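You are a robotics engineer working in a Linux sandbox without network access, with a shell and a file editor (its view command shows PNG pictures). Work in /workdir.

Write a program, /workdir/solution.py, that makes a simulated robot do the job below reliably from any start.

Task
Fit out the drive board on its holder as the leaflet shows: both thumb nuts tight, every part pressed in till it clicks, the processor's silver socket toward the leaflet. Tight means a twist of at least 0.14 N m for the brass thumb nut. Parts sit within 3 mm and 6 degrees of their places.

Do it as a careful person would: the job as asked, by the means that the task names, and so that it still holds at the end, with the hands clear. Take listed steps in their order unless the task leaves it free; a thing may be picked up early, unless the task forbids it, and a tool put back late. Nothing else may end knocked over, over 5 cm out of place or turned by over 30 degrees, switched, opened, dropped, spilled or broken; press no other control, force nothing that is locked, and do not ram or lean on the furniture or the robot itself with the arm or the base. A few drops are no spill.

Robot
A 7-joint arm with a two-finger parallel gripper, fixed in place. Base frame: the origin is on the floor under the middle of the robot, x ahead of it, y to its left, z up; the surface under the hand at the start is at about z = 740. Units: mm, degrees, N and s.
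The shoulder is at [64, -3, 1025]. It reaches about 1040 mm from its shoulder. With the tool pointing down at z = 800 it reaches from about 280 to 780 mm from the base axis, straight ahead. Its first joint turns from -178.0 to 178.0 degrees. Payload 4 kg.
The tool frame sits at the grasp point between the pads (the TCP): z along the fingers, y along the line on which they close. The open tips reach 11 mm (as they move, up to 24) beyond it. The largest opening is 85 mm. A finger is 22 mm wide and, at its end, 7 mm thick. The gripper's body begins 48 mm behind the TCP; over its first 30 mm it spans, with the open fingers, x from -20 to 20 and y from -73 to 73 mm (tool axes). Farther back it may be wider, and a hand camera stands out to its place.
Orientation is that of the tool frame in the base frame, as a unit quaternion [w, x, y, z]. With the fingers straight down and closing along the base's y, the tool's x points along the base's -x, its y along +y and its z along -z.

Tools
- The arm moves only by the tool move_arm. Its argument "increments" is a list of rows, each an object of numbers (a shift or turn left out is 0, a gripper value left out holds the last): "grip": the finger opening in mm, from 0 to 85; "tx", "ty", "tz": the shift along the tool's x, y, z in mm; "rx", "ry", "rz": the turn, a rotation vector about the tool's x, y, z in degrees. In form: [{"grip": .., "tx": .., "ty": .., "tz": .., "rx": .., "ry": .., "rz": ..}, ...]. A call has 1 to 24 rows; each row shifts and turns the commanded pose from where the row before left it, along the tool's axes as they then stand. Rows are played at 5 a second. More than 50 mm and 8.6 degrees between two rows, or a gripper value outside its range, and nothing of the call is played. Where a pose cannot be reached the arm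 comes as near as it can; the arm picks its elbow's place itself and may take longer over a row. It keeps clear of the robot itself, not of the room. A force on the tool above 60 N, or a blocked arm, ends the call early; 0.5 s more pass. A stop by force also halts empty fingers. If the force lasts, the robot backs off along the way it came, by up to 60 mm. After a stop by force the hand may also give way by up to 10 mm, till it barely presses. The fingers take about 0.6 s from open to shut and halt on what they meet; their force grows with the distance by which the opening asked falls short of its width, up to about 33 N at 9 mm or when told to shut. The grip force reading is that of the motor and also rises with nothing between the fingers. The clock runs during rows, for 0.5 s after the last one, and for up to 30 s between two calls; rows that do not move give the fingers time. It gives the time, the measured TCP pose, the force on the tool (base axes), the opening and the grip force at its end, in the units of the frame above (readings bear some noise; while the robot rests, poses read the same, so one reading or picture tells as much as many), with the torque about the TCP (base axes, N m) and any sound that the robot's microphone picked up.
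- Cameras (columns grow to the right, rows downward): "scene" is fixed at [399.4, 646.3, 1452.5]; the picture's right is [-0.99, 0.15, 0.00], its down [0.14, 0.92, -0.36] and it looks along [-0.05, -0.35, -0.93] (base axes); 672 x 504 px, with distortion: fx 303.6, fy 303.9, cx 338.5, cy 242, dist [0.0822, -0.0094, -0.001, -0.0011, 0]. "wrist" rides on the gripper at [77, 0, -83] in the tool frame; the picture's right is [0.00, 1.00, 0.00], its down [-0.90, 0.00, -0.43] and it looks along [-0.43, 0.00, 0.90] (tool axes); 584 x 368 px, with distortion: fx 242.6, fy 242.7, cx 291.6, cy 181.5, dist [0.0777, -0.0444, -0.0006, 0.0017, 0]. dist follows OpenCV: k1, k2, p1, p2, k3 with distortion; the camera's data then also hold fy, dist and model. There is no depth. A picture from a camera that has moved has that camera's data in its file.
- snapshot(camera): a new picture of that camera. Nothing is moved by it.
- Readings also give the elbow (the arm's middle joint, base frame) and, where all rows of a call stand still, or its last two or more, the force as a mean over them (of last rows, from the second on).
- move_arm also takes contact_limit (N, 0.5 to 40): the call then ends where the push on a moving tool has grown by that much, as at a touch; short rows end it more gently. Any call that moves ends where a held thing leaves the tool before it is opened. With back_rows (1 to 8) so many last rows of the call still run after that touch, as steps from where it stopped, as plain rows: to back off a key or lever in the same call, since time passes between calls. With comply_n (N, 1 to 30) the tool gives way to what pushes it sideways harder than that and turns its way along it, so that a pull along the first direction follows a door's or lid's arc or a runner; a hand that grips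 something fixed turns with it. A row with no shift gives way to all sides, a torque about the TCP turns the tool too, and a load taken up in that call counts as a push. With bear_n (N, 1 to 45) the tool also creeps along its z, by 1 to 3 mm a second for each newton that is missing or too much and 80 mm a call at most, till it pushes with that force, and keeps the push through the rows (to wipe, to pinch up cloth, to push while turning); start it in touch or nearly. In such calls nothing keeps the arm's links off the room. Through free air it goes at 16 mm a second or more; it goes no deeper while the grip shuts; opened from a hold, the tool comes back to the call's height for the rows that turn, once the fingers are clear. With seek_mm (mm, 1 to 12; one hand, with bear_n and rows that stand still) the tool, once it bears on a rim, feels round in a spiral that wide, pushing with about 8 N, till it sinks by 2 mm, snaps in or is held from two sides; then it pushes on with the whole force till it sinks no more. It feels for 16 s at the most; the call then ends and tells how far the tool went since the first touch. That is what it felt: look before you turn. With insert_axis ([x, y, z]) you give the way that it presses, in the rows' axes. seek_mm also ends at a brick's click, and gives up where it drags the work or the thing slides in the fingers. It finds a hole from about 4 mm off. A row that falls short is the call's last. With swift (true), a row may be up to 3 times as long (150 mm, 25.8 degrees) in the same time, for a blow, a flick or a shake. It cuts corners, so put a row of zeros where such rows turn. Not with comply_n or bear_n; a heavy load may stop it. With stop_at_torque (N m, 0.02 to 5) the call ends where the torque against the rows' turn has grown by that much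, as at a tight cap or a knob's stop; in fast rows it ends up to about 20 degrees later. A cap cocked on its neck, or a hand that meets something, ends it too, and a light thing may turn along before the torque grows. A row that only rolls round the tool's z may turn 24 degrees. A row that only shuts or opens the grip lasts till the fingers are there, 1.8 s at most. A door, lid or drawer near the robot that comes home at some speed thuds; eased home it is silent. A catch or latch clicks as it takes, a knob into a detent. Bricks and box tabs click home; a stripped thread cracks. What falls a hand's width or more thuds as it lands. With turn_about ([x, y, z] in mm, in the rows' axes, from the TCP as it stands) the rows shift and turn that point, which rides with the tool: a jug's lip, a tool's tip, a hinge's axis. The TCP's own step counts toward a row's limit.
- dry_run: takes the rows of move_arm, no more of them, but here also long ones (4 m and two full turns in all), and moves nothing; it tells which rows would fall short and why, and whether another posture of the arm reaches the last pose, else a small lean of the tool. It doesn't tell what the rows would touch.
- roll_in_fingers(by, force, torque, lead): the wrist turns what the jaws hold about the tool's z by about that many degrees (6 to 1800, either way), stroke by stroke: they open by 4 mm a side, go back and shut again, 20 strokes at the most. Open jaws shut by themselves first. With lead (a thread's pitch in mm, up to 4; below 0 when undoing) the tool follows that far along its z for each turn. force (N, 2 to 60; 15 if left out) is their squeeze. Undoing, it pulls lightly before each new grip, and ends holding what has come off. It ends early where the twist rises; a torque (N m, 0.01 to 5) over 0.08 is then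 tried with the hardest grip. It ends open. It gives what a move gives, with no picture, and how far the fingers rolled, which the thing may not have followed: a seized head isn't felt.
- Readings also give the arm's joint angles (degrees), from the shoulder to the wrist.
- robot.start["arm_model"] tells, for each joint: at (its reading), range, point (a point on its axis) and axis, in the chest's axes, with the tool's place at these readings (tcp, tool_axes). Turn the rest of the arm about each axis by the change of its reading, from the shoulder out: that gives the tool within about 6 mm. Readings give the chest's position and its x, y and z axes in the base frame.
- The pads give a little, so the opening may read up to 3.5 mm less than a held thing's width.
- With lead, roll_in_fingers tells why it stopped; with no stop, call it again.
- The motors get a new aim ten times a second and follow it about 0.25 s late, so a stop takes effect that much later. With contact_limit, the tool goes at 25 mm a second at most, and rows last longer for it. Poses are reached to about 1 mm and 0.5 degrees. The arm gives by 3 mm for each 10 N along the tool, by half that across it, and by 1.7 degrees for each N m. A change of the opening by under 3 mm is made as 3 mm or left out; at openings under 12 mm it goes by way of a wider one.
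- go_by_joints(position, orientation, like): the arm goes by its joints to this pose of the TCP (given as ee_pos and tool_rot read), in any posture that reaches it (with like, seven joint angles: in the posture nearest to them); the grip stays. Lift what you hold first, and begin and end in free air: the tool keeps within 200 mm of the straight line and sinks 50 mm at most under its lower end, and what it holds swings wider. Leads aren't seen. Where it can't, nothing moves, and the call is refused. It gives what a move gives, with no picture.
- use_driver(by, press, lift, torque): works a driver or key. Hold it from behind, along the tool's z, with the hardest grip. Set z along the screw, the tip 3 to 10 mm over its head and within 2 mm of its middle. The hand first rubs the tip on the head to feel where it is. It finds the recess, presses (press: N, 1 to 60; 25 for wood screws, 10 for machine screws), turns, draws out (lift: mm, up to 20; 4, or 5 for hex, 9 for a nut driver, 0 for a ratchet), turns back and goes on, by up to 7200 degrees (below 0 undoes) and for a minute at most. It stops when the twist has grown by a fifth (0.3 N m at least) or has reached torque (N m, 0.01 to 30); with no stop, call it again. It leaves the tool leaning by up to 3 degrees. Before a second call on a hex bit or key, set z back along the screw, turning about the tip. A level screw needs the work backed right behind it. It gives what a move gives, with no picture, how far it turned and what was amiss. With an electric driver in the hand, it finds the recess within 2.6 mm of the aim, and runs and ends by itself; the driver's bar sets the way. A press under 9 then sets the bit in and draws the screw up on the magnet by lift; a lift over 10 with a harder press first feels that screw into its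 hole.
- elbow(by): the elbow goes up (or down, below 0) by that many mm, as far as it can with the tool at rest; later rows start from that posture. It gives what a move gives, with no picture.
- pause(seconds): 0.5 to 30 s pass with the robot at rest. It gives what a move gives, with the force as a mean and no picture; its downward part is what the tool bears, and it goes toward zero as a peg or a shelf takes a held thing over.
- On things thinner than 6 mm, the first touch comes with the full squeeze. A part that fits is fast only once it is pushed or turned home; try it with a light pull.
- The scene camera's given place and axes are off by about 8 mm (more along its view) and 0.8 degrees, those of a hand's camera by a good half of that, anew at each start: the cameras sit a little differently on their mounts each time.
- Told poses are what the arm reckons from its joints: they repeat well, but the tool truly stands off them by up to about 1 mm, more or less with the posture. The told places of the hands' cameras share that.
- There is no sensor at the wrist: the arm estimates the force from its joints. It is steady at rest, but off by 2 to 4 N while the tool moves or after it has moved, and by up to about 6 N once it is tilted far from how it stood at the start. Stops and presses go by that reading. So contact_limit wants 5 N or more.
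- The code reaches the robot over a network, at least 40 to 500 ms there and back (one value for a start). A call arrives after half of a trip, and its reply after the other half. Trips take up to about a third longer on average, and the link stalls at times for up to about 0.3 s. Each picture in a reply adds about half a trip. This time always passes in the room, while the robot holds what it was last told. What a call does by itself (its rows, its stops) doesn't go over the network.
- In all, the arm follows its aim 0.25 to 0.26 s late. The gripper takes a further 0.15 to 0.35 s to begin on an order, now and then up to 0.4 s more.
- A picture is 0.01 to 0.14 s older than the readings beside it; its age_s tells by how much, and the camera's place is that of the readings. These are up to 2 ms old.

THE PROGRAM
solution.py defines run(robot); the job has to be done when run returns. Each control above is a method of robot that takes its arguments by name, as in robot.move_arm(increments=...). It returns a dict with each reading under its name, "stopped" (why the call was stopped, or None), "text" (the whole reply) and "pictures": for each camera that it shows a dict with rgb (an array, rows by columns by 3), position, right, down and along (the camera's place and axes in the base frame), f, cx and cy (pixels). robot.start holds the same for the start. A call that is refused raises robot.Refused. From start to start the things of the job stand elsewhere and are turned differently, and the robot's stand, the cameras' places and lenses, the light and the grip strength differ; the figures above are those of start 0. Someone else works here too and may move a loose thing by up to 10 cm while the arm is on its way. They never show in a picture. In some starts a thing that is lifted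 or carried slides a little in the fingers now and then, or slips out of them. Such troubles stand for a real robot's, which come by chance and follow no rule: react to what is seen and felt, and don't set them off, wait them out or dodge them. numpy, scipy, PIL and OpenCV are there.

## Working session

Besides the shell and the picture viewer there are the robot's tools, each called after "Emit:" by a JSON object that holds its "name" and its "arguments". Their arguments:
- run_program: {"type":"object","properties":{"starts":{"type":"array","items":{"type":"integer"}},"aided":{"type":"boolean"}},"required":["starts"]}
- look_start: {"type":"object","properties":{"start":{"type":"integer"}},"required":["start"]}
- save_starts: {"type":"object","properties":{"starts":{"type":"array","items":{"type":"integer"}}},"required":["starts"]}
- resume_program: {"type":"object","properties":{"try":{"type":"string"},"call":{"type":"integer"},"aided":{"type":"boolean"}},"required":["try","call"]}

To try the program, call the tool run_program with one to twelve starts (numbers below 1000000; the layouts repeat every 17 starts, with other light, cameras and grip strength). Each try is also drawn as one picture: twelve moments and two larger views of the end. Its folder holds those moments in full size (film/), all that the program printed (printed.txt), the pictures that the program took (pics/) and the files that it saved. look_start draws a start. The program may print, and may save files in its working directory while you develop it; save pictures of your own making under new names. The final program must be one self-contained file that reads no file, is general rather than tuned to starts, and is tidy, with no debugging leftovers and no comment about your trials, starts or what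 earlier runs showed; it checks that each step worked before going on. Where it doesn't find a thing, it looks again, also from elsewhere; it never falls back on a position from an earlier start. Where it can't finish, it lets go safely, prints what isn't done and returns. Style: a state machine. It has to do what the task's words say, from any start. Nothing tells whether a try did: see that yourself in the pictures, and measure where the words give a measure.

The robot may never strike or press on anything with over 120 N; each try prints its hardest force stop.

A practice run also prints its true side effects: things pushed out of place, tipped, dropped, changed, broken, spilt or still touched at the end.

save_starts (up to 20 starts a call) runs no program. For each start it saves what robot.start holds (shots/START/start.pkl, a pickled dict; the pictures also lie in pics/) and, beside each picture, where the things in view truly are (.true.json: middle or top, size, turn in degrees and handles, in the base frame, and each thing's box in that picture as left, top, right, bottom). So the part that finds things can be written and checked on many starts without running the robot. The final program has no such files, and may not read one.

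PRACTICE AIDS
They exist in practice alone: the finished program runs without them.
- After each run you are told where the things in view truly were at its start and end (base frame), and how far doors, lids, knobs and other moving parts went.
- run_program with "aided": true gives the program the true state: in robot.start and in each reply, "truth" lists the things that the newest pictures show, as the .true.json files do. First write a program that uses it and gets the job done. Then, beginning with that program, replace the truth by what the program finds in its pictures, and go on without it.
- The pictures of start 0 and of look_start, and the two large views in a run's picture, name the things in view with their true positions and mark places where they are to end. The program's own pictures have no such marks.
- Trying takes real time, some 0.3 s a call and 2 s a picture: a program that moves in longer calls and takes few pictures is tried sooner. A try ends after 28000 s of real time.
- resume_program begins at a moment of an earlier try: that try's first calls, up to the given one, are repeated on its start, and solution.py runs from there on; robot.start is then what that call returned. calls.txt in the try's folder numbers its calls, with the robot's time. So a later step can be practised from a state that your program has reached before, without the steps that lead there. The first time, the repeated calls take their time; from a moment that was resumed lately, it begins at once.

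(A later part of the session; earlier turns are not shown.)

```bash
cd /workdir/dev; cat src/60_ground.py src/66_recognise.py src/67_strays.py
```

```text
# ---------------------------------------------------------------------------
# The table, on a millimetre grid
# ---------------------------------------------------------------------------

TABLE, PART_HEIGHT, BULK_HEIGHT = 740.0, 23, 150
# How far to the right of the holder's middle the next workplace begins.
NEIGHBOUR_DISTANCE = 305
# The leaflet leans back on a stand behind the holder. A piece of its foot is drawn behind parts that lie close to it.
LEAFLET_LENGTH, LEAFLET_SLOPE, LEAFLET_TOP = 420, 1.75, 280
LEAFLET_FOOT = Shape([box("white", 90, (-2, 45), (0, 3))])


def on_table(point):
    return np.array([*point[:2], TABLE])


class Ground:
    """A mosaic of the table, where it is not bare, and how high things stand on it."""

    CORNER, SIZE, LEVEL = np.array([100.0, -500.0]), (1000, 1400), TABLE + 7

    def __init__(self):
        self.colours = np.ones(self.SIZE + (3,), np.float32)
        self.clutter = np.ones(self.SIZE, bool)
        self.sharpness = np.zeros(self.SIZE, np.float32)
        self.former_light, self.former_clutter = np.zeros(self.SIZE, np.float32), np.zeros(self.SIZE, bool)
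        self.ceiling = np.full(self.SIZE, BULK_HEIGHT, np.float32)
        self.leaflet, self.stand = None, np.zeros(self.SIZE, np.float32)

    def cells(self, points):
        return np.clip(np.round(points[..., :2] - self.CORNER), 0, np.subtract(self.SIZE, 1)).astype(int)

    def spot(self, row, column):
        return on_table(self.CORNER + (row, column))

    def footprint(self, shape, pose):
        """The cells under each solid of a body, as outlines for OpenCV, with the solid's top."""
        for corners in np.split(carry(pose, shape.corners), shape.first[1:]):
            yield cv2.convexHull(self.cells(corners)[:, ::-1].astype(np.int32)), corners[len(corners) // 2:, 2].mean()

    def covered(self, shape, pose, margin):
        mask = np.zeros(self.SIZE, np.uint8)
        for outline, _ in self.footprint(shape, pose):
            cv2.fillConvexPoly(mask, outline, 1)
        return grown(mask > 0, margin)

    def wipe(self, shape, pose, margin):
        """Takes a known body out of the clutter."""
        self.clutter &= ~self.covered(shape, pose, margin)

    def carve(self, views, shape, pose):
        """Lowers the ceiling round a part: nothing stands where a line of sight goes on to the bare table.

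        A place that few views show counts as filled if the one below it does. Nothing floats; tall things widen."""
        low = np.maximum(self.cells(pose[:3, 3]) - 130, 0)
        near = np.s_[low[0]:low[0] + 261, low[1]:low[1] + 261]
        grid = np.dstack(np.broadcast_arrays(*self.coordinates(np.eye(4)), TABLE))[near]
        votes = [np.where(grown(closed(view.busy, 5) > 0, 1), 1.0, -np.inf)[:FREE_ROWS] for view in views]
        layers, heights = [np.ones(grid.shape[:2], bool)], range(3, BULK_HEIGHT, 3)
        for height in heights:
            pixels = [np.float32(view.pixels(grid + height * Z)) for view in views]
            count = sum(cv2.remap(*pair, None, cv2.INTER_NEAREST) for pair in zip(votes, pixels))
            layers.append(count + 2 * layers[-1] >= 2)
        self.ceiling[near] = 0
        for height, filled in zip(heights, ndimage.label(layers)[0][1:] == 1):
            self.ceiling[near][grown(filled, max(0, height - 40) / 8)] = height + 3
        self.ceiling[self.covered(shape, pose, 5)] = 0

    def add(self, view, bodies=()):
        """Enters a picture, apart from what the known bodies cover in it."""
        usable = ~grown(view.silhouette(bodies), 2)
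        usable[FREE_ROWS:] = False
        rows, columns = [np.arange(2, size, 5) + corner for size, corner in zip(self.SIZE, self.CORNER)]
        grid = np.dstack(np.broadcast_arrays(rows[:, None], columns, self.LEVEL))
        distance = np.linalg.norm(grid - view.camera[:3, 3], axis=2)
        coarse = np.dstack([view.pixels(grid), (view.camera[2, 3] - self.LEVEL) / distance, distance])
        fine = cv2.resize(coarse.astype(np.float32), self.SIZE[::-1], interpolation=cv2.INTER_LINEAR)
        pixels, steepness = np.ascontiguousarray(fine[..., :2]), fine[..., 2]
        sharpness = steepness ** 3 / fine[..., 3]
        seen, busy = [cv2.remap(mask.astype(np.float32), pixels, None, cv2.INTER_LINEAR) > share
                      for mask, share in ((usable, 0.9), (view.busy, 0.5))]
        seen &= steepness > 0.62
        overhead = steepness > 0.87
        self.clutter[seen] = (busy & (self.clutter | overhead) & (self.stand == 0))[seen]
        better = seen & (overhead | (sharpness > self.sharpness))
        self.colours[better] = cv2.remap(view.ratio, pixels, None, cv2.INTER_LINEAR)[better]
        self.sharpness[better] = sharpness[better]

    def remember(self):
        """Notes what is on the table and how light the rest is, so that what falls on it later stands out."""
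        self.former_clutter = grown(self.clutter, 2)
        self.former_light = np.minimum(self.colours.mean(2), 1) * ~grown(self.clutter, 8)

    def solid(self):
        """The clutter without its specks and hairlines."""
        return opened(self.clutter, 3) > 0

    def find_leaflet(self, holder):
        """Finds the middle of the leaflet's foot, a long light edge behind the holder, and enters its stand."""
        light, found = self.colours.mean(2), []
        grid = np.dstack(np.broadcast_arrays(np.arange(-450, 451, 3), np.arange(160, 270)[:, None], 0))
        for yaw in np.arange(-10, 10.1, 0.5):
            cells = tuple(np.moveaxis(self.cells(carry(holder @ turn(Z, yaw), grid)), -1, 0))
            strip, unseen = light[cells], self.sharpness[cells][2:-2] == 0
            rise = np.where(unseen, 0.2, np.tanh((strip[4:] - strip[:-4]) / 0.2) * (strip[:-4] > 0.6))
            score = cv2.blur(rise, (LEAFLET_LENGTH // 3, 1), borderType=cv2.BORDER_CONSTANT)
            found.append((score.max(), holder @ turn(Z, yaw) @ shift(grid[2:-2].reshape(-1, 3)[score.argmax()])))
        self.leaflet = max(found, key=lambda entry: entry[0])[1]
        along, behind = self.coordinates(self.leaflet)
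        self.stand = np.minimum(LEAFLET_SLOPE * behind + 8, LEAFLET_TOP)
        self.stand *= (behind > -2) & (abs(along) < LEAFLET_LENGTH / 2 + 10)
        self.clutter &= self.stand == 0

    def bulky(self):
        """The clutter that is too large to be loose parts."""
        solid = opened(closed(self.clutter, 3), 5)
        _, labels, stats, _ = cv2.connectedComponentsWithStats(solid)
        return (stats[:, 4] > 1700)[labels] & (solid > 0)

    def candidates(self, colour, holder, centre, reach):
        """Spots where something small lies; those that are new or of that colour, and near the centre, come first."""
        new = np.clip((self.former_light - self.colours.mean(2) - 0.03) / 0.1, 0, 1)
        weight = new + (0.1 + likeness(self.colours, colour)) * (self.clutter & (self.sharpness > 0))
        weight *= self.stand == 0
        score = cv2.GaussianBlur(weight, (0, 0), 6) - 1.5 * cv2.blur(weight, (61, 61))
        along, behind = self.coordinates(holder)
        from_robot = np.hypot(*self.coordinates(np.eye(4)))
        zone = (np.hypot(along, behind) < 520) & (from_robot > 240)
        peaks = np.argwhere((score > 0.02) & (score >= cv2.dilate(score, np.ones((29, 29)))) & zone)
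        foreign = (along > NEIGHBOUR_DISTANCE) | (self.coordinates(self.leaflet)[1] > 10) | (from_robot < 280)
        foreign |= grown(self.bulky(), 12)

        def promise(cell):
            return score[cell] * (0.1 if foreign[cell] else 1) / (1 + (apart(self.spot(*cell), centre) / reach) ** 6)

        return [self.spot(*cell) for cell in sorted(map(tuple, peaks), key=promise, reverse=True)]

    def middle(self, spot, colour, radius, is_new):
        """The middle of the thing at or near a spot; None where the table is bare.

        A white thing may show in pieces, and a new one may touch something that was there before."""
        low, gap = np.maximum(self.cells(spot) - 40, 0), 13 if colour == "white" else 3
        near = np.s_[low[0]:low[0] + 81, low[1]:low[1] + 81]
        _, labels, stats, _ = cv2.connectedComponentsWithStats(opened(closed(self.clutter[near], gap), 3))
        cells, centre = np.argwhere((labels > 0) & (stats[:, 4] > 50)[labels]), self.cells(spot) - low
        distances = np.linalg.norm(cells - centre, axis=1)
        if not (distances < 20).any():
            return None
        centre = cells[distances.argmin()]
        cells = np.argwhere(labels == labels[tuple(centre)])
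        weights = (1 + 0.5 * likeness(self.colours[near], colour)) * (1 - 0.85 * is_new * self.former_clutter[near])
        weights = weights[tuple(cells.T)]
        for _ in range(10):
            centre = np.average(cells, 0, weights * (np.linalg.norm(cells - centre, axis=1) < radius) + 1e-9)
        return self.spot(*(low + centre))

    def hints(self, spot, colour):
        """Whether some of a material's colour shows at a spot."""
        row, column = np.maximum(self.cells(spot) - 10, 0)
        return likeness(self.colours[row:row + 21, column:column + 21], colour).mean() > 0.04

    def heights(self, bodies, holder, slack=0):
        """How high things may stand over each cell. With slack, unknown things are taken to be that much slimmer."""
        solid = self.solid()
        heights = TABLE + np.maximum(self.ceiling * self.bulky(), PART_HEIGHT * solid).astype(np.float32)
        heights = cv2.erode(heights, np.ones((2 * slack + 1,) * 2))
        tops = [entry for shape, pose in bodies for entry in self.footprint(shape, pose)]
        known = np.zeros_like(heights)
        for outline, top in sorted(tops, key=lambda entry: entry[1]):
            cv2.fillConvexPoly(known, outline, top)
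        if holder is not None:
            neighbours = self.ceiling * grown(solid, 10 - slack) * (self.coordinates(holder)[0] > NEIGHBOUR_DISTANCE)
            known = np.maximum(known, TABLE + np.maximum(self.stand, neighbours))
        return np.maximum(heights, known).astype(np.float32)

    def coordinates(self, frame):
        """Each cell's x and y in a level frame."""
        rows, columns = np.ogrid[:self.SIZE[0], :self.SIZE[1]]
        x, y = np.float32(rows + self.CORNER[0] - frame[0, 3]), np.float32(columns + self.CORNER[1] - frame[1, 3])
        return [x * np.float32(frame[0, axis]) + y * np.float32(frame[1, axis]) for axis in (0, 1)]

    def plates(self, mask, size, fill=np.asarray):
        """Poses of the rectangles of about that size in a mask of the grid, the best match first."""
        mask = opened(closed(mask[::2, ::2], 3, cv2.MORPH_ELLIPSE), 3, cv2.MORPH_ELLIPSE)
        solid = np.zeros_like(mask)
        for contour in cv2.findContours(mask, cv2.RETR_EXTERNAL, cv2.CHAIN_APPROX_SIMPLE)[0]:
            cv2.fillPoly(solid, [fill(contour)], 1)
        solid, found = opened(solid, 29, cv2.MORPH_ELLIPSE), []
        for contour in cv2.findContours(solid, cv2.RETR_EXTERNAL, cv2.CHAIN_APPROX_NONE)[0]:
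            corners = 2 * cv2.boxPoints(cv2.minAreaRect(contour))[:, ::-1]
            long, short = sorted([corners[1] - corners[0], corners[2] - corners[1]], key=norm, reverse=True)
            mismatch = np.abs(np.array([norm(long), norm(short)]) / size - 1).max()
            if mismatch < 0.2:
                found.append((mismatch, shift(self.spot(*corners.mean(0))) @ turn(Z, bearing(long))))
        return [pose for _, pose in sorted(found, key=lambda entry: entry[0])]

    def holders(self):
        return self.plates((self.colours.mean(2) < 0.6) & (colourfulness(self.colours) < 0.15), HOLDER_SIZE)

    def boards(self):
        """Green plates, and then the hulls of green patches, since glare may eat into the board's outline."""
        green = greenness(self.colours) > 0.05
        return self.plates(green, BOARD_SIZE) + self.plates(green, BOARD_SIZE, cv2.convexHull)


def likeness(image, material):
    """From 0 to 1, how well each pixel goes with a material's hue. Glare and shade change little of that."""
    light = image.mean(2)
    if material in ("black", "white"):
        return np.clip((0.75 - light) / 0.2, 0, 1) * np.clip((0.35 - colourfulness(image)) / 0.2, 0, 1)
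    hue = np.float32(MATERIALS[material][0])
    tint, wanted = image - light[..., None], hue - hue.mean()
    strength = np.linalg.norm(tint, axis=2) + 1e-6
    agreement = tint @ wanted / (strength * norm(wanted))
    return np.exp((agreement - 1) / 0.03) * np.clip(strength / (0.5 * norm(wanted)), 0, 1) ** 2


def greenness(image):
    return image[..., 1] - (image[..., 0] + image[..., 2]) / 2


# ---------------------------------------------------------------------------
# Recognising a part on the table
# ---------------------------------------------------------------------------

FLAT = np.eye(6)[[0, 1, 5]]
Match = namedtuple("Match", "flaw kind pose")


def on_end(pose):
    return abs(pose[2, 2]) > 0.99


def freedom_on_table(kind, pose):
    return FLAT[:2] if kind.is_round and on_end(pose) else FLAT


def surroundings(sight, shape, spot, radius, fine):
    cube = np.array(list(itertools.product((-radius, radius), (-radius, radius), (0, 20))))
    return Patch(sight, shape, shift(spot), 3, fine, cube)


def polish(views, bodies, kind, pose):
    """Fits a part that rests on the table to the views."""
    patches = [Patch(view.sight(bodies), kind.shape, pose, 11) for view in views]
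    patches = [patch for patch in patches if patch.usable]
    return refine(patches, pose, freedom_on_table(kind, pose), (4, 3, 2.5, 2, 1.5, 1.5))[0] if patches else pose


def judge(views, bodies, spot, entries):
    """Matches for (kind, pose) entries, the best first.

    The flaw is the share of the thing's colours left unexplained, plus the share of its detail outside the outline."""
    flaws, away = np.zeros(len(entries)), shift(spot + 2000 * X)
    for view in views:
        patches = [surroundings(view.sight(bodies), kind.shape, spot, 27, 3) for kind, _ in entries]
        first = patches[0]
        if not first.usable:
            return []
        first.compare(away, 0)
        covered = first.window.cut(view.silhouette([(kind.shape, pose) for kind, pose in entries]))
        busy = first.window.cut(view.busy) & first.open
        background = fill_in(first.image, first.open & ~grown(busy, 1.5), 2.5)
        _, labels = cv2.connectedComponents((covered | busy).astype(np.uint8))
        region = grown(np.isin(labels, labels[covered]), 2.5) & grown(covered, 10)
        grey = first.image.mean(2)
        detail = abs(cv2.GaussianBlur(grey, (0, 0), 0.7) - cv2.GaussianBlur(grey, (0, 0), 1.8))
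        detail = np.clip(detail - 0.012, 0, 0.03) * (region & ~grown(~first.open, 2))

        def misfit(patch, pose):
            patch.background = background
            patch.compare(pose)
            return np.log1p(patch.errors[region.ravel()]).sum()

        bare = misfit(first, away) + 1
        for index, (patch, (_, pose)) in enumerate(zip(patches, entries)):
            flaws[index] += misfit(patch, pose) / bare
            flaws[index] += detail[~grown(patch.cover > 0.3, 3)].sum() / (detail.sum() + 0.1)
    return [Match(flaws[index] / len(views), *entries[index]) for index in np.argsort(flaws, kind="stable")]


def likely_poses(view, bodies, kind, spot, rests, count):
    """The poses of a part of that kind, lying near the spot on one of these sides, that suit the picture best."""
    sight = view.sight(bodies)
    soft = sight._replace(image=cv2.GaussianBlur(sight.image, (0, 0), 1.4), blur=np.hypot(sight.blur, 1.4))
    patch = surroundings(soft, kind.shape, spot, norm(kind.shape.high - kind.shape.low) / 2 + 3, 2)
    if not patch.usable:
        return []
    patch.background = fill_in(patch.window.cut(sight.image), ~grown(patch.window.cut(view.busy), 2), 4)
    found = []
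    for rest in rests:
        span = 360 if not on_end(rest) else 1 if kind.is_round else 360 // kind.turns
        trials = []
        for yaw in range(0, span, 30):
            pose = shift(spot) @ turn(Z, yaw) @ rest
            pose, _ = refine([patch], pose, freedom_on_table(kind, pose), (None,) * 4)
            trials.append((patch.compare(pose), pose))
        distinct = []
        for _, pose in sorted(trials, key=lambda trial: trial[0]):
            if len(distinct) < count and all(norm(difference(pose, other)[3:]) > 25 for other in distinct):
                distinct.append(pose)
        found += [(kind, polish([view], bodies, kind, pose)) for pose in distinct]
    return found


def recognise(view, bodies, spot, kind, rivals, expected=None, handled=False):
    """Matches for what lies at a spot, the best first: a part of that kind on any side, or a rival on its usual side.

    A part that has not been handled yet is unlikely to lie on another side."""
    entries = (likely_poses(view, bodies, kind, spot, kind.rests[:2], 3)
               + likely_poses(view, bodies, kind, spot, kind.rests[2:], 1)
               + [entry for rival in rivals for entry in likely_poses(view, bodies, rival, spot, rival.rests[:1], 1)])
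    if expected is not None:
        entries.append((kind, polish([view], bodies, kind, expected)))
    matches = judge([view], bodies, spot, entries) if entries else []
    return sorted(matches, key=lambda match: match.flaw * (1 if lies_as_usual(match) else 1.15 if handled else 1.6))


def lies_as_usual(match):
    return match.kind.slant(match.pose) < 5 or match.kind.same_side(match.pose, match.kind.rests[0])


def fingers_at(opening):
    tip = tip_reach(opening)
    return Shape([box("finger", 2 * PAD, (side * opening / 2, side * (opening / 2 + 6.5)), (tip - 37.5, tip))
                  for side in (-1, 1)])


def held_pose(view, shape, hold, opening):
    """Fits a held part's pose in the tool's frame, for a slide and a tilt between the pads."""
    fingers = [(fingers_at(opening), np.eye(4))]
    sight = Sight(1.7 * view.image, view.lens, inverse(view.optics.mount), view.optics.blur, fingers)
    patch = Patch(sight, shape, hold, 16)
    return refine([patch], hold, np.eye(6)[[0, 1, 4]], (8, 6, 5, 4, 3, 2, 1.5, 1.5), (2, 30, 0.5))[0]


def turn_of_pins(view, hold, opening):
    """The turn of a held buzzer about its axis, from the dark lines of its pins, and how well these match (up to 1)."""
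    optics, yaws = view.optics, np.arange(0, 180, 2)
    eye = inverse(optics.mount)
    pose = eye @ held_pose(view, BUZZER, hold, opening)
    window = Window(optics.lens, optics.lens.project(carry(pose, BUZZER.corners)), 6, optics.blur)

    def cover(bodies, materials):
        names = [name for shape, _ in bodies for name in shape.materials]
        return window.coverage(bodies, *drawing_order(bodies))[..., 1:] @ np.isin(names, materials).astype(np.float32)

    pins = [cover([(THIN_PINNED_BUZZER, pose @ turn(Z, yaw))], ["steel"]) for yaw in yaws]
    solid = cover([(BUZZER, pose), (fingers_at(opening), eye)], ["black", "gold", "finger"])
    free = (~grown(solid > 0.5, 1.5)).astype(np.float32)
    zone = grown(np.max(pins, axis=0) > 0.05, 1) & (free > 0)

    def lines(image):
        level = cv2.GaussianBlur(image * free, (0, 1), 2.5) / (cv2.GaussianBlur(free, (0, 1), 2.5) + 1e-6)
        return unit((image - level)[zone])

    def slid(image, across, along):
        return cv2.warpAffine(image, np.float32([[1, 0, across], [0, 1, along]]), image.shape[::-1],
                              flags=cv2.INTER_CUBIC, borderMode=cv2.BORDER_REPLICATE)

    dark = -window.cut(view.image).mean(2)
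    templates = np.array([lines(drawn) for drawn in pins])
    matches = np.max([templates @ lines(slid(dark, across, along)) - 0.05 * across ** 2
                      for across in np.linspace(-1, 1, 9) for along in np.linspace(-1, 1, 5)], axis=0)
    return yaws[matches.argmax()], matches.max()


# ---------------------------------------------------------------------------
# Finding a part that has fallen on the board, from pictures taken before and after
# ---------------------------------------------------------------------------

class Overlay(Patch):
    """A patch whose background is an earlier picture. The known bodies show in that, so here they only hide things."""

    def __init__(self, sight, backdrop, shape, spot, fine):
        cube = lattice(*[(-1, 1)] * 3, 2) * (norm(shape.high - shape.low) / 2 + 3) * (1, 1, 0.5)
        super().__init__(sight, shape, shift(spot), 2, fine, cube)
        self.background = self.window.cut(backdrop)

    def ordered(self, pose):
        order, count = super().ordered(pose)
        return [(ring, paint if paint <= len(self.shape.materials) else 0) for ring, paint in order], count


def backdrop_for(view, earlier, height):
    """An earlier picture from nearly the same place, brought into line with a view for things at that height."""
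    rows, columns = np.mgrid[:view.lens.height, :view.lens.width]
    pixels = earlier.pixels(view.points(np.dstack([columns, rows]), height)).reshape(*rows.shape, 2)
    image = cv2.remap(earlier.image, pixels.astype(np.float32), None, cv2.INTER_CUBIC, borderMode=cv2.BORDER_REPLICATE)
    return image * np.median((view.image / np.maximum(image, 0.02))[:FREE_ROWS], axis=(0, 1))


def changed_spot(views, backdrops, board):
    """The point over the holder where the views differ most from their backdrops, and by how much (0 to 1)."""
    points = carry(board, lattice((-106, 106), (-78, 78), (-8, 36), 2))
    votes = []
    for view, backdrop in zip(views, backdrops):
        change = np.linalg.norm(cv2.GaussianBlur(view.image - backdrop, (0, 0), 1), axis=2)
        change = cv2.GaussianBlur(np.clip((change - 0.05) / 0.15, 0, 1) * view.busy, (0, 0), 5)
        columns, rows = np.clip(view.pixels(points).round(), 0, (view.lens.width - 1, FREE_ROWS)).astype(int).T
        votes.append(change[rows, columns])
    votes = np.mean(votes, axis=0)
    return points[votes.argmax()], votes.max()


def stray_match(views, earlier, kind, board, solids):
    """The best match for a part that lies among the board's solids in the views but not in the earlier ones."""
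    backdrops = [backdrop_for(view, before, board[2, 3] + 4) for view, before in zip(views, earlier)]
    spot, change = changed_spot(views, backdrops, board)
    if change < 0.15:
        return None
    near = carry(inverse(board), spot)[:2]
    hiding = Shape([("black", outline, heights) for _, outline, heights in solids if heights[1] - heights[0] > 1
                    and (outline.min(0) < near + 28).all() and (outline.max(0) > near - 28).all()] or solids[:1])

    def overlays(softness, fine, bodies):
        def soft(image):
            return cv2.GaussianBlur(image, (0, 0), softness)
        blur = np.hypot(views[0].optics.blur, softness)
        patches = [Overlay(view.sight(bodies)._replace(image=soft(view.image), blur=blur), soft(backdrop), kind.shape,
                           spot, fine) for view, backdrop in zip(views, backdrops)]
        return [patch for patch in patches if patch.usable]

    def fitted(patches, poses, steps):
        bare = sum(patch.compare(shift(spot + 2000 * X)) for patch in patches)
        poses = [refine(patches, pose, np.eye(6), (None,) * steps)[0] for pose in poses]
        return sorted((Match(sum(patch.compare(pose) for patch in patches) / bare, kind, pose) for pose in poses),
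                      key=lambda match: match.flaw)

    starts = [shift(spot) @ turn(Z, yaw) @ placed(rest, np.zeros(3)) @ shift(-kind.shape.middle)
              for rest in kind.rests for yaw in range(0, 360, 30)]
    rough = fitted(overlays(1.2, 2, ()), starts, 7)
    patches = overlays(0.3, 3, [(hiding, board)])
    best = fitted(patches, [match.pose for match in rough[:8]], 10)[0]
    if best.flaw > 1:
        return best
    centred = best.pose @ shift(kind.shape.middle)
    variants = [centred @ turn(Z, 180)] + [centred @ shift(side * axis) for axis in np.eye(3) for side in (-7, 7)]
    return fitted(patches, [best.pose] + [pose @ shift(-kind.shape.middle) for pose in variants], 10)[0]
```

```bash
cd /workdir/dev; sed -n 1,340p src/80_job.py
```

```text
# ---------------------------------------------------------------------------
# The job, as a state machine: each state is a method that returns the next state
# ---------------------------------------------------------------------------

# Places on the table to look at, as distance and bearings from the shoulder.
SURVEYS = (((560, (56, 22, -12)), (780, (-10, 15, 40, 62)), (340, (50, -5))),
           ((450, (-25, 5, 35, 70)), (670, (72, 48, 26, 3, -22)), (860, (-5, 18, 40))))
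# Heading, height and lean of the hand for the views of the holder.
ROUND_THE_HOLDER = ((-135, 170, 0), (-45, 170, 0), (45, 170, 0), (135, 170, 0), (135, 70, 0), (45, 70, 0), (-45, 70, 0),
                    (-135, 70, 0), (-90, 90, 25), (-90, 90, -35), (90, 90, -35), (90, 90, 25))
# Place along the board, and lean of the hand, for the views of the board after each step.
OVER_THE_BOARD = ((-95, 0), (0, -35), (95, 0))
CLOSE_UP, WIDE_VIEW, SURVEY_VIEW = 155, 240, 340
NUT_PITCH, NUT_TURNS, ROLL_START = 0.8, 6, 55
LIGHT_SQUEEZE, HARD_SQUEEZE, FIRM_TORQUE, ENOUGH_TORQUE = 15, 60, 0.25, 0.15
# Rising pushes, each with the size of its wiggle, that coax a part into its socket.
COAXING = ((5, 0), (5, 2), (7, 2.5), (9, 3.5), (11, 3.5), (13, 3), (15, 2.5))
# How ill a match may fit, in the first, second and last round of a search.
FLAW_LIMITS = (0.75, 0.8, 0.9)
PICKS_PER_STEP, MISHAPS_PER_STEP = 12, 10


def ring(radius, count):
    return [radius * toward(360 * index / count) for index in range(count)]


# The turns and level shifts at which a part is tried at its seat.
USUAL_TRIES = [(0, offset) for offset in ring(0, 1) + ring(1.7, 4)]
TRIES = {BUZZERS: list(zip((0, 11, -11), ring(0, 3))) + USUAL_TRIES[1:],
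         KNOBS: list(zip((0, 30, 60, 90, 120, 150, 135, 105, 75, 45, 15, -15), ring(0, 6) + ring(1, 6)))}


class GiveUp(Exception):
    """The present step can't be done."""


class Job:
    def __init__(self, robot):
        self.robot, self.arm = robot, Arm(robot)
        self.optics = Optics(robot.start["pictures"]["wrist"], self.arm.reading)
        self.ground, self.surveyed, self.surveys = Ground(), [], 0
        self.holder = self.board = None
        self.todo, self.done = list(STEPS), []
        self.known, self.album, self.failures = [], [], []
        self.part = self.last_seen = self.close_up = self.move = self.hold = None
        self.picks = self.mishaps = self.clicks = 0
        self.turn_known = True
        self.room = self.map_room()

    def run(self):
        state = self.begin
        while state:
            try:
                state = state()
            except (Interrupted, self.robot.Refused) as trouble:
                print(f"Interrupted: {trouble}")
                self.mishaps += 1
                state = self.recover if self.mishaps < MISHAPS_PER_STEP else self.finish
            except GiveUp as reason:
                print(f"Giving up: {reason}")
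                state = self.finish

    # What is where

    @property
    def step(self):
        return self.todo[0]

    @property
    def seat(self):
        if self.step.kind is BOARDS:
            return raised(self.holder, POST_TOP + BOARD_THICKNESS)
        return self.board @ self.step.seat

    def furniture(self):
        return [(shape, pose) for shape, pose in ((HOLDER, self.holder), (BOARD, self.board)) if pose is not None]

    def bodies(self):
        return self.furniture() + [(step.kind.shape, self.board @ step.seat) for step in self.done[1:]]

    def bodies_near(self, spot):
        bodies = [(shape, pose) for shape, pose in self.furniture() if apart(pose[:3, 3], spot) < 190]
        along, behind, _ = carry(inverse(self.ground.leaflet), spot)
        limit = LEAFLET_LENGTH / 2 - LEAFLET_FOOT.high[0]
        if behind > -35 and abs(along) < LEAFLET_LENGTH / 2 + 25:
            bodies.append((LEAFLET_FOOT, self.ground.leaflet @ shift(np.clip(along, -limit, limit) * X)))
        return bodies

    def map_room(self, slack=0, with_board=True):
        bodies = [(shape, pose) for shape, pose in self.bodies() if shape is not BOARD or with_board]
        return Room(self.arm.kinematics, self.ground, self.ground.heights(bodies, self.holder, slack), self.failures)

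    # Getting about and looking

    def travel(self, pose, opening=None):
        """Goes to a pose over everything on the table, with the held part."""
        points = hand_points(round(self.arm.opening), round(max(opening or 0, self.arm.opening)))
        if self.hold is not None:
            points = np.vstack([points, carry(self.hold, self.step.kind.shape.corners), self.held_bulk()])
        for _ in range(3):
            if self.arm.contorted:
                self.take_posture(pose)
            with contextlib.suppress(OutOfReach):
                self.arm.follow(self.room.route(self.arm.aim, pose, points) + [pose], opening=opening)
                self.arm.raise_elbow()
            if self.arm.arrived(pose) and abs(self.arm.joints[4]) < 165:
                return
        raise Interrupted("the arm fell short of a pose")

    def take_posture(self, *onward):
        """Rises, and goes by the joints to the usual posture high over the table, above the onward pose if it can."""
        kinematics = self.arm.kinematics

        def aloft(pose):
            return kinematics.drawn_in(raised(pose, max(0, TABLE + 210 - pose[2, 3])))

        with contextlib.suppress(OutOfReach):
            self.arm.move(aloft(self.arm.aim))
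        outward = np.clip(bearing(self.arm.pose[:3, 3] - kinematics.shoulder), -20, 60)
        poses = [aloft(pose) for pose in onward if self.room.clears(raised(aloft(pose), -50), 85)]
        poses += [downward(on_table(kinematics.shoulder + distance * toward(outward)) + 270 * Z, outward)
                  for distance in (430, 520)]
        for pose in poses:
            with contextlib.suppress(self.robot.Refused):
                return self.arm.by_joints(pose)

    def held_bulk(self):
        shape = self.step.kind.shape
        return carry(self.hold, lattice(*zip(shape.low, shape.high), 25))

    def look(self):
        view = View(self.robot.snapshot(camera="wrist")["pictures"]["wrist"], self.arm.reading, self.optics)
        self.arm.seen_at(view.hand)
        return view

    def look_at(self, spot, distance, opening=None, **how):
        pose = self.room.lookout(spot, distance, round(opening or self.arm.opening), self.optics.mount, **how)
        self.travel(pose, opening)
        return self.look()

    def look_aslant(self, spot, axis):
        """A slanting close look, along that axis if it may be."""
        def merit(pose):
            return (100 * self.room.clears(pose, 30) + min(self.arm.kinematics.leeway(pose), 30)
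                    + 50 * abs(pose[:2, 0] @ axis[:2]))

        poses = [downward(spot + 90 * Z, heading, 35) for heading in range(0, 360, 30)]
        return self.look_at(spot + 8 * Z, CLOSE_UP, like=max(poses, key=merit))

    def note(self, view):
        """Enters a view in the map of the table."""
        self.ground.add(view, self.bodies())
        self.room = self.map_room()
        return view

    def look_over_table(self):
        views = []
        for distance, bearings in SURVEYS[self.surveys % len(SURVEYS)]:
            for angle in bearings:
                spot = on_table(self.arm.kinematics.shoulder + distance * toward(angle))
                views.append(self.look_at(spot, SURVEY_VIEW))
                self.ground.add(views[-1], self.bodies())
        self.surveys += 1
        self.room = self.map_room()
        return views

    def look_over_board(self):
        return [self.look_at(carry(self.board, (along, -8, 10)), WIDE_VIEW - 10,
                             like=downward(np.zeros(3), bearing(self.board[:3, 1]), lean))
                for along, lean in OVER_THE_BOARD]

    # States: getting to know the table

    def begin(self):
        self.take_posture()
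        return self.survey

    def survey(self):
        if self.surveys >= 3:
            raise GiveUp("the holder is not to be seen")
        self.surveyed += self.look_over_table()
        return self.measure_holder if self.ground.holders() else self.survey

    def measure_holder(self):
        """Looks at the holder from all round, which gives both its pose and the camera's true place on the hand."""
        holder = self.ground.holders()[0]
        if holder[0, 1] < 0:
            holder = holder @ turn(Z, 180)
        self.holder, views = holder, []
        self.ground.wipe(HOLDER, holder, 8)
        self.ground.find_leaflet(holder)
        self.room = self.map_room()
        outward = bearing(holder[:3, 3] - self.arm.kinematics.shoulder)
        for heading, height, lean in ROUND_THE_HOLDER:
            pose = downward(holder[:3, 3] + height * Z, outward + heading, lean)
            if self.room.clears(pose, 85):
                self.travel(pose)
                views.append(self.look())
        self.optics.gauge(self.surveyed + views)
        self.arm.samples = 0
        from_afar = [view for view in self.surveyed if view.shows(holder[:3, 3], -20)]
        self.holder, error = calibrate(views + from_afar, holder)
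        if len(views) < 6 or error > 0.6:
            self.holder, self.optics.mount = None, self.optics.told_mount
            return self.survey
        self.ground = Ground()
        for view in self.surveyed + views[:4]:
            self.ground.add(view, self.bodies())
        self.ground.wipe(HOLDER, self.holder, 4)
        self.ground.find_leaflet(self.holder)
        self.room = self.map_room()
        return self.find

    # States: finding the step's part

    def find(self):
        """Examines one likely place after another till the part shows."""
        if self.step.kind is BOARDS:
            return self.find_board
        for spot, limit in self.leads():
            with contextlib.suppress(OutOfReach):
                pose = self.examine(spot, limit)
                if pose is not None:
                    self.part, self.last_seen = pose, carry(pose, self.step.kind.shape.middle)
                    self.turn_known = self.step.kind is not BUZZERS
                    return self.plan
        raise GiveUp(f"the {self.step.name} is not to be seen")

    def find_board(self):
        self.board, views = None, self.surveyed
        if self.last_seen is not None:
            views = [self.note(self.look_at(on_table(self.last_seen), SURVEY_VIEW + 40))]
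        for _ in range(3):
            for guess in boards_in(views):
                view = self.look_at(guess[:3, 3], WIDE_VIEW + 20)
                pose = search_board(view, raised(guess, BOARD_THICKNESS))
                if pose is not None:
                    self.part = self.board = pose
                    self.last_seen = pose[:3, 3]
                    self.ground.wipe(BOARD, pose, 6)
                    self.note(view)
                    return self.plan
            views = self.look_over_table()
        raise GiveUp("the board is not to be seen")

    def leads(self):
        """Places where the part may lie, the likeliest first, each with the flaw that a match there may have.

        When they run out, the table is looked over again."""
        kind = self.step.kind
        if self.last_seen is not None:
            yield self.last_seen, FLAW_LIMITS[0]
            for swing in (0, 90):
                self.note(self.look_at(self.last_seen, WIDE_VIEW + 40, swing=swing))
        yield from [(spot, FLAW_LIMITS[0]) for spot, other in self.known if other is kind]
        centre, reach = (self.holder[:3, 3], 340) if self.last_seen is None else (self.last_seen, 130)
        for attempt, limit in enumerate(FLAW_LIMITS):
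            if attempt > 0:
                self.look_over_table()
                reach = 340
            tried = [spot for spot, other in self.known if other is not kind and attempt == 0]
            for _ in range(8 + 8 * (kind.colour in ("black", "white")) + 6 * attempt):
                spots = [spot for spot in self.ground.candidates(kind.colour, self.holder, centre, reach)
                         if all(apart(spot, other) > 16 for other in tried)]
                if not spots:
                    break
                tried.append(spots[0])
                yield spots[0], limit

    def examine(self, spot, limit):
        """Looks closely at a spot; returns the pose of the step's part if that is what lies there.

        A knob that has tumbled is as grey as the table from above, and only shows from the side."""
        kind = self.step.kind
        self.known = [(place, other) for place, other in self.known if apart(place, spot) > 12]
        handled, spot = self.last_seen is not None, on_table(spot)
        if handled and kind is KNOBS:
            view = self.close_up = self.look_aslant(spot, Z)
        else:
            view = self.close_up = self.note(self.look_at(spot, CLOSE_UP))
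            spot = self.ground.middle(spot, kind.colour, norm(kind.shape.high - kind.shape.low) / 2, handled)
        if spot is None:
            return None
        rivals = [other for other in RIVALS if other is not kind and self.ground.hints(spot, other.colour)]
        if carry(inverse(self.holder), spot)[0] > NEIGHBOUR_DISTANCE:
            limit = min(limit, 0.7)
        unmoved = self.part is not None and apart(carry(self.part, kind.shape.middle), spot) < 10
        expected = self.part if unmoved else None
        matches = recognise(view, self.bodies_near(spot), spot, kind, rivals, expected, handled)
        if not matches:
            return None
        best = matches[0]
        if best.flaw > (1 if unmoved else limit if handled or lies_as_usual(best) else limit - 0.45):
            return None
        if best.kind is not kind:
            self.known.append((spot, best.kind))
            return None
        if kind.same_side(best.pose, expected) if unmoved else lies_as_usual(best) and not handled:
            return best.pose
        return self.second_look(spot, [match.pose for match in matches if match.kind is kind][:5])

    def second_look(self, spot, poses):
        """Decides between the likeliest poses of a part that has tumbled, by a slanting look at it."""
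        kind, bodies = self.step.kind, self.bodies_near(spot)
        views = [self.look_aslant(spot, poses[0][:3, 2]), self.close_up]
        matches = judge(views, bodies, spot, [(kind, polish(views, bodies, kind, pose)) for pose in poses])
        return matches[0].pose if matches else poses[0]

    # States: taking it

    def plan(self):
        """Chooses the next move, and looks whether the place is still free if it ends on the table."""
        self.picks += 1
        if self.picks > PICKS_PER_STEP:
            raise GiveUp(f"the {self.step.name} won't go in")
        self.move = self.choose_move()
        if self.move and not self.move.to_seat:
            self.note(self.look_at(self.move.goal[:3, 3], WIDE_VIEW))
            self.move = self.choose_move()
        return self.pick if self.move else self.gauge_surroundings

    def choose_move(self):
        kind = self.step.kind
        self.ground.wipe(kind.shape, self.part, 5)
        self.ground.remember()
        for slack in (0, 2, 5):
            self.room = self.map_room(slack)
            room = self.map_room(slack, with_board=False) if kind is BOARDS else self.room
            move = Planner(room, kind, self.seat, self.holder).next_move(self.part, self.turn_known)
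            if move:
                return move
        return None

    def gauge_surroundings(self):
        """Looks past a part that seems hemmed in from four sides, to learn how low the things round it are."""
        spot, views = on_table(self.last_seen), []
        for swing, offset in itertools.product((0, 90), (-250, -120, 120, 250)):
            aside = toward(bearing(spot - self.arm.kinematics.shoulder) + swing + 90)
            with contextlib.suppress(OutOfReach):
                views.append(self.look_at(spot + offset * aside, SURVEY_VIEW, swing=swing))
```

```bash
cd /workdir/dev; sed -n 340,669p src/80_job.py
```

```text
                views.append(self.look_at(spot + offset * aside, SURVEY_VIEW, swing=swing))
        self.ground.carve(views, self.step.kind.shape, self.part)
        if self.choose_move() is None:
            raise GiveUp(f"there is no way to take the {self.step.name}")
        return self.plan

    def pick(self):
        """Looks at the part once more, since someone may have moved it, and takes it."""
        kind, grasp, part = self.step.kind, self.move.grasp, self.move.part
        view = self.look_at(carry(part, kind.shape.middle), WIDE_VIEW - 50 if kind is BOARDS else CLOSE_UP,
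                            spread_for(grasp.width), like=part @ grasp.tool)
        part = self.still_there(view, part)
        if part is None:
            return self.find
        self.take(part, np.ptp(carry(part, kind.shape.corners)[:, 2]) < 8)
        if kind is BOARDS:
            self.board = None
            self.room = self.map_room()
        elif self.move.to_seat:
            self.hold = shift(self.slide(self.look())[0] * X) @ self.hold
        if self.move.to_seat:
            return self.align
        return self.read_pins if not self.turn_known and on_end(part) and shows_pins(grasp) else self.set_down

    def take(self, part, by_touch=False):
        """Closes the fingers on the part in that pose; with by_touch, at the height at which they feel the table."""
        grasp = self.move.grasp
        tool = part @ grasp.tool
        self.failures.append(tool)
        self.travel(backed(tool, 24))
        if by_touch:
            lift = self.feel_table(tool, grasp.width)
            tool, part = raised(tool, lift), raised(part, lift)
        else:
            self.arm.settle(tool, 0.3 if self.move.to_seat else 0.6, contact_limit=12)
            if self.arm.pose[2, 3] > tool[2, 3] + 2:
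                raise Interrupted("the fingers stand on something")
        with contextlib.suppress(Interrupted):
            self.arm.grip(grasp.width - 4)
        self.arm.grip(0)
        if not -(2 if self.move.to_seat else 0.6 * grasp.width) < self.arm.opening - grasp.width < 2.5:
            raise Interrupted(f"the fingers did not close on the {self.step.name}")
        self.failures.pop()
        self.hold = nudge(difference(self.arm.pose, tool) * (1, 0, 1, 0, 1, 0)) @ inverse(grasp.tool)
        self.move = self.move._replace(part=part)

    def slide(self, view):
        """How far the held part shows off its place along the pads, and by how much tilted."""
        shape = self.step.kind.shape
        seen = held_pose(view, shape, self.hold, self.arm.opening)
        moved = carry(seen, shape.middle) - carry(self.hold, shape.middle)
        return moved[0], rotation_vector(seen @ inverse(self.hold))[1]

    def still_there(self, view, part):
        """The part's pose as the last look before the grasp shows it; None if it has been moved."""
        kind = self.step.kind
        if kind is BOARDS:
            pose, _ = locate_board(view, part, (2, 2, 1, 0.3, 0.3, 1))
            return pose if shows_board(view, pose) else None
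        spot = carry(part, kind.shape.middle)
        bodies = self.bodies_near(spot)
        pose = polish([view], bodies, kind, part)
        matches = judge([view], bodies, on_table(spot), [(kind, pose)])
        if not matches or matches[0].flaw > 1 or norm(difference(part, pose)[:3]) > 3.5:
            return None
        return pose if -view.camera[2, 2] > 0.8 else polish([view, self.close_up], bodies, kind, part)

    def feel_table(self, tool, width):
        """Lowers the open fingers round a flat part till they touch the table, and lifts them just off it.

        Returns how much higher than expected the table is."""
        lowest = carry(tool, hand_points(width, width))[:, 2].min() - TABLE
        self.arm.settle(raised(tool, 3), 0.5, contact_limit=12)
        self.arm.rise(-6, step=2)
        touch = self.arm.pose[2, 3] + (tip_reach(width) - tip_reach(spread_for(width))) * -tool[2, 2]
        lift = touch + lowest - tool[2, 3]
        if abs(lift) > 2.5:
            raise Interrupted("the fingers stand on something")
        self.arm.rise(touch + lowest - self.arm.aim[2, 3])
        return lift

    # States: leaving it on the table

    def set_down(self):
        self.leave(self.move.goal)
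        return self.find

    def read_pins(self):
        """Finds how a round part is turned, from its pins against the bare table, and sets it down."""
        goal, readings = self.move.goal, {}
        for swing in (0, 60, -60):
            view = self.look_at(on_table(goal[:3, 3]), WIDE_VIEW, swing=swing, rise=-0.2)
            yaw, match = turn_of_pins(view, self.hold, self.arm.opening)
            readings[match] = yaw
            if match > 0.75:
                break
        if max(readings) < 0.6:
            raise Interrupted("the buzzer's pins do not show")
        self.leave(goal)
        self.part, self.turn_known = goal @ turn(Z, readings[max(readings)]), True
        return self.plan

    def leave(self, goal):
        """Sets the held part on the table in that pose."""
        tool = goal @ self.move.grasp.tool
        self.travel(raised(tool, 24))
        self.arm.lower(raised(tool, -1), 12)
        self.part = raised(goal, TABLE - carry(goal, self.step.kind.shape.corners)[:, 2].min())
        self.last_seen = carry(goal, self.step.kind.shape.middle)
        if self.step.kind is BOARDS:
            self.board = goal
        self.let_go()

    def let_go(self, spare=SPREAD):
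        self.hold = None
        self.arm.grip(min(self.arm.opening + spare, 85))
        self.room = self.map_room()

    # States: fitting it

    def align(self):
        """Looks at the seat, and at the part in the fingers, from the posture in which it will go in."""
        kind = self.step.kind
        tool = self.move.goal @ inverse(self.hold)
        if kind is BOARDS:
            self.travel(raised(tool, 35))
            view = self.look()
            across = abs(self.hold[1, :3])
            scatter = np.r_[3 - 2.7 * across, 0.1 + 3 * across]
            pose, _ = locate_board(view, view.hand @ self.hold, scatter, searches=(8, 4, 2.5))
            if not shows_board(view, pose) or norm(difference(view.hand @ self.hold, pose)[3:]) > 4:
                raise Interrupted("the board has slid in the fingers")
            self.hold = inverse(view.hand) @ pose
            return self.insert
        goal = inverse(self.board) @ self.move.goal
        view = self.look_at(self.seat[:3, 3], CLOSE_UP, like=tool)
        slide, tilt = self.slide(view)
        if abs(slide) > 1.3 or (abs(tilt) > 8 and kind is not BUZZERS):
            raise Interrupted(f"the {self.step.name} has slid in the fingers")
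        board, share = locate_board(view, self.board, (1.5, 1.5, 0.5, 0.1, 0.1, 0.2), self.standing())
        if share > 0.4:
            self.board = board
        self.move = self.move._replace(goal=self.board @ goal)
        return self.insert

    def standing(self):
        """The solids of the fitted parts, by their sockets."""
        return {tuple(step.seat[:2, 3].astype(int)): shifted(step.kind.shape.solids, *step.seat[:3, 3])
                for step in self.done[1:]}

    def insert(self):
        """Tries the part at its seat and close by; a round one, whose turn is less sure, also at other turns."""
        kind, goal = self.step.kind, self.move.goal
        self.travel(raised(goal @ inverse(self.hold), kind.entry + 10))
        self.clicks = self.arm.clicks
        sense = -1 if self.arm.joints[6] > 0 else 1
        pushes, depth = (COAXING[:4], 3.2) if kind is KNOBS else (COAXING, 2.2)
        for angle, offset in TRIES.get(kind, USUAL_TRIES):
            self.move = self.move._replace(goal=goal @ turn(Z, sense * angle))
            if self.sinks(shift(offset) @ self.move.goal, pushes, depth):
                return {BOARDS: self.lay_board, NUTS: self.leave_on_stud}.get(kind, self.press)
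        raise Interrupted(f"the {self.step.name} does not find its seat")

    def sinks(self, place, pushes, depth):
        """Sets the part on a place and wiggles it under rising pushes. Lifts it off unless it goes in that deep."""
        kind, tool = self.step.kind, place @ inverse(self.hold)
        self.arm.settle(raised(tool, kind.entry + 2), 0.35, 0.2 if kind is BOARDS else 0.5, 3)
        self.arm.rise(-2.5)
        for force, wiggle in pushes:
            self.bear(tool, min(self.height(), kind.entry), force, wiggle)
            if self.height() > kind.entry + 3:
                raise Interrupted(f"something is in the way of the {self.step.name}")
            if self.height() < kind.entry - 3.2:
                break
        if self.height() < kind.entry - depth or self.clicked:
            return True
        self.arm.follow([self.arm.pose, raised(self.arm.pose, 5)])
        return False

    @property
    def clicked(self):
        return self.arm.clicks > self.clicks

    def height(self):
        """How far the held part is over its seat."""
        return (self.arm.pose @ self.hold)[2, 3] - self.move.goal[2, 3]

    def bear(self, tool, height, force, wiggle=0):
        self.arm.bear(raised(tool, height), force, wiggle, self.seat[:3, 3] + height * Z)

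    def push(self, tool, forces, wiggle):
        """Pushes down harder and harder till it clicks, sees the part home, and takes the push off."""
        for force in forces:
            home = self.clicked
            self.bear(tool, self.arm.pose[2, 3] - tool[2, 3], force, 0 if home or force == forces[0] else wiggle)
            if home:
                break
        self.arm.move(self.arm.pose)

    def lay_board(self):
        """Slides the board down its studs, lets go, and looks whether it lies on the posts."""
        tool = self.move.goal @ inverse(self.hold)
        for force, wiggle in COAXING[:4]:
            self.bear(tool, max(0, self.height() - 8), force, wiggle)
            if self.height() < 1.5:
                break
        if self.height() > 3:
            raise Interrupted("the board sticks on the studs")
        self.arm.move(self.arm.pose)
        self.board = self.seat
        self.let_go()
        view = self.look_at(self.board[:3, 3], WIDE_VIEW - 40)
        board, share = locate_board(view, self.board, (2, 2, 2, 2, 2, 1))
        error = difference(self.seat, board)
        if share < 0.5 or norm(error[:3]) > 2.5 or norm(error[3:]) > 2:
            self.board = board
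            raise Interrupted("the board is not down on its posts")
        self.board = self.seat @ nudge(error * (1, 1, 0, 0, 0, 1))
        return self.next_step

    def leave_on_stud(self):
        self.bear(self.move.goal @ inverse(self.hold), 5, 6)
        self.arm.move(self.arm.pose)
        self.let_go()
        return self.tighten

    def tighten(self):
        """Runs the nut down, turns it as firmly as the fingers can, and checks the twist that it takes."""
        tool = self.move.goal @ self.move.grasp.tool
        self.last_seen = self.seat[:3, 3]
        tool = tool @ turn(Z, self.arm.kinematics.joints(tool)[6] - ROLL_START)
        for turns_left in range(NUT_TURNS, 0, -2):
            self.arm.roll(raised(tool, NUT_PITCH * turns_left - 1), 720, LIGHT_SQUEEZE, FIRM_TORQUE, NUT_PITCH)
        for _ in range(8):
            self.arm.roll(tool, 140, HARD_SQUEEZE, FIRM_TORQUE, NUT_PITCH)
            if self.arm.roll(tool, 45, HARD_SQUEEZE, ENOUGH_TORQUE, NUT_PITCH):
                return self.next_step
        raise GiveUp(f"the {self.step.name} does not get tight")

    def press(self):
        """Presses the held part home till it clicks."""
        self.push(self.move.goal @ inverse(self.hold), (13, 16, 19, 22), 1.5)
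        self.let_go(6)
        return self.next_step if self.clicked else self.press_with_tips

    def press_with_tips(self):
        """Presses with the shut fingers on a part that slides in the grip before it clicks."""
        goal, kind = self.move.goal, self.step.kind
        tips = downward(carry(goal, (0, 0, kind.shape.high[2] + tip_reach(0))), bearing(goal[:3, 1]) + 180)
        self.travel(raised(tips, 25))
        self.arm.grip(0)
        self.arm.settle(raised(tips, kind.entry + 2), 0.5)
        self.arm.lower(raised(tips, -1), 6)
        self.push(tips, (12, 18, 25, 32, 36), 1)
        if not self.clicked:
            raise Interrupted(f"the {self.step.name} does not click")
        return self.next_step

    def next_step(self):
        self.done.append(self.todo.pop(0))
        print(f"Fitted: {self.done[-1].name}")
        self.part = self.last_seen = self.move = None
        self.picks, self.mishaps, self.clicks = 0, 0, self.arm.clicks
        self.album, self.failures = [], []
        self.room = self.map_room()
        if not self.todo:
            return self.finish
        self.album = self.look_over_board()
        return self.find

    # States: when something has gone wrong, and the end

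    def recover(self):
        """Puts what is still held back on the table, or else lets go, and looks for the part anew."""
        if self.hold is not None:
            self.arm.grip(0)
            if self.arm.opening > 2:
                self.leave(self.move.part)
                return self.find
            self.last_seen = self.arm.pose[:3, 3]
        self.let_go()
        with contextlib.suppress(Interrupted):
            self.arm.move(self.arm.kinematics.drawn_in(backed(self.arm.aim, 30)))
        return self.survey if self.holder is None else self.check_board if self.album else self.find

    def check_board(self):
        """Looks whether the part has fallen on the board, or stands in its seat."""
        kind, views = self.step.kind, []
        for earlier in self.album:
            self.travel(earlier.hand)
            views.append(self.look())
        match = stray_match(views, self.album, kind, self.board, BOARD.solids + sum(self.standing().values(), []))
        if match is None or match.flaw > 0.75:
            return self.find
        self.part, self.last_seen = match.pose, carry(match.pose, kind.shape.middle)
        if (abs(carry(inverse(self.holder), self.last_seen)[:2]) > HOLDER_SIZE / 2 + 12).any():
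            self.part = None
            return self.find
        off = difference(self.seat, self.part)
        if self.move and self.move.to_seat and norm(off[:2]) < 2 and off[2] < kind.entry - 2 and self.part[2, 2] > 0.98:
            self.travel(raised(self.move.goal @ self.move.grasp.tool, 30), spread_for(self.move.grasp.width))
            return self.tighten if kind is NUTS else self.next_step if self.clicked else self.press_with_tips
        return self.retrieve

    def retrieve(self):
        """Takes a stray part off the board and leaves it on the table."""
        self.move = Planner(self.room, self.step.kind, self.seat, self.holder).retrieval(self.part)
        if self.move is None:
            raise GiveUp(f"the {self.step.name} lies on the board where the fingers can't get at it")
        self.travel(raised(backed(self.part @ self.move.grasp.tool, 24), 25), spread_for(self.move.grasp.width))
        self.take(self.part)
        self.move = self.move._replace(part=self.move.goal)
        self.leave(self.move.goal)
        self.part = None
        return self.find

    def finish(self):
        """Leaves nothing in the fingers, takes the hand clear, and tells what is not done."""
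        try:
            if self.hold is not None:
                self.leave(self.move.part)
            self.arm.move(self.arm.kinematics.drawn_in(raised(self.arm.aim, 60)))
            self.travel(downward(self.arm.kinematics.shoulder + 420 * toward(45) - 60 * Z, 45), 85)
        except (Interrupted, self.robot.Refused) as trouble:
            print(f"Interrupted: {trouble}")
        print("Not done: " + ", ".join(step.name for step in self.todo) if self.todo else "All steps are done.")


def run(robot):
    Job(robot).run()
```

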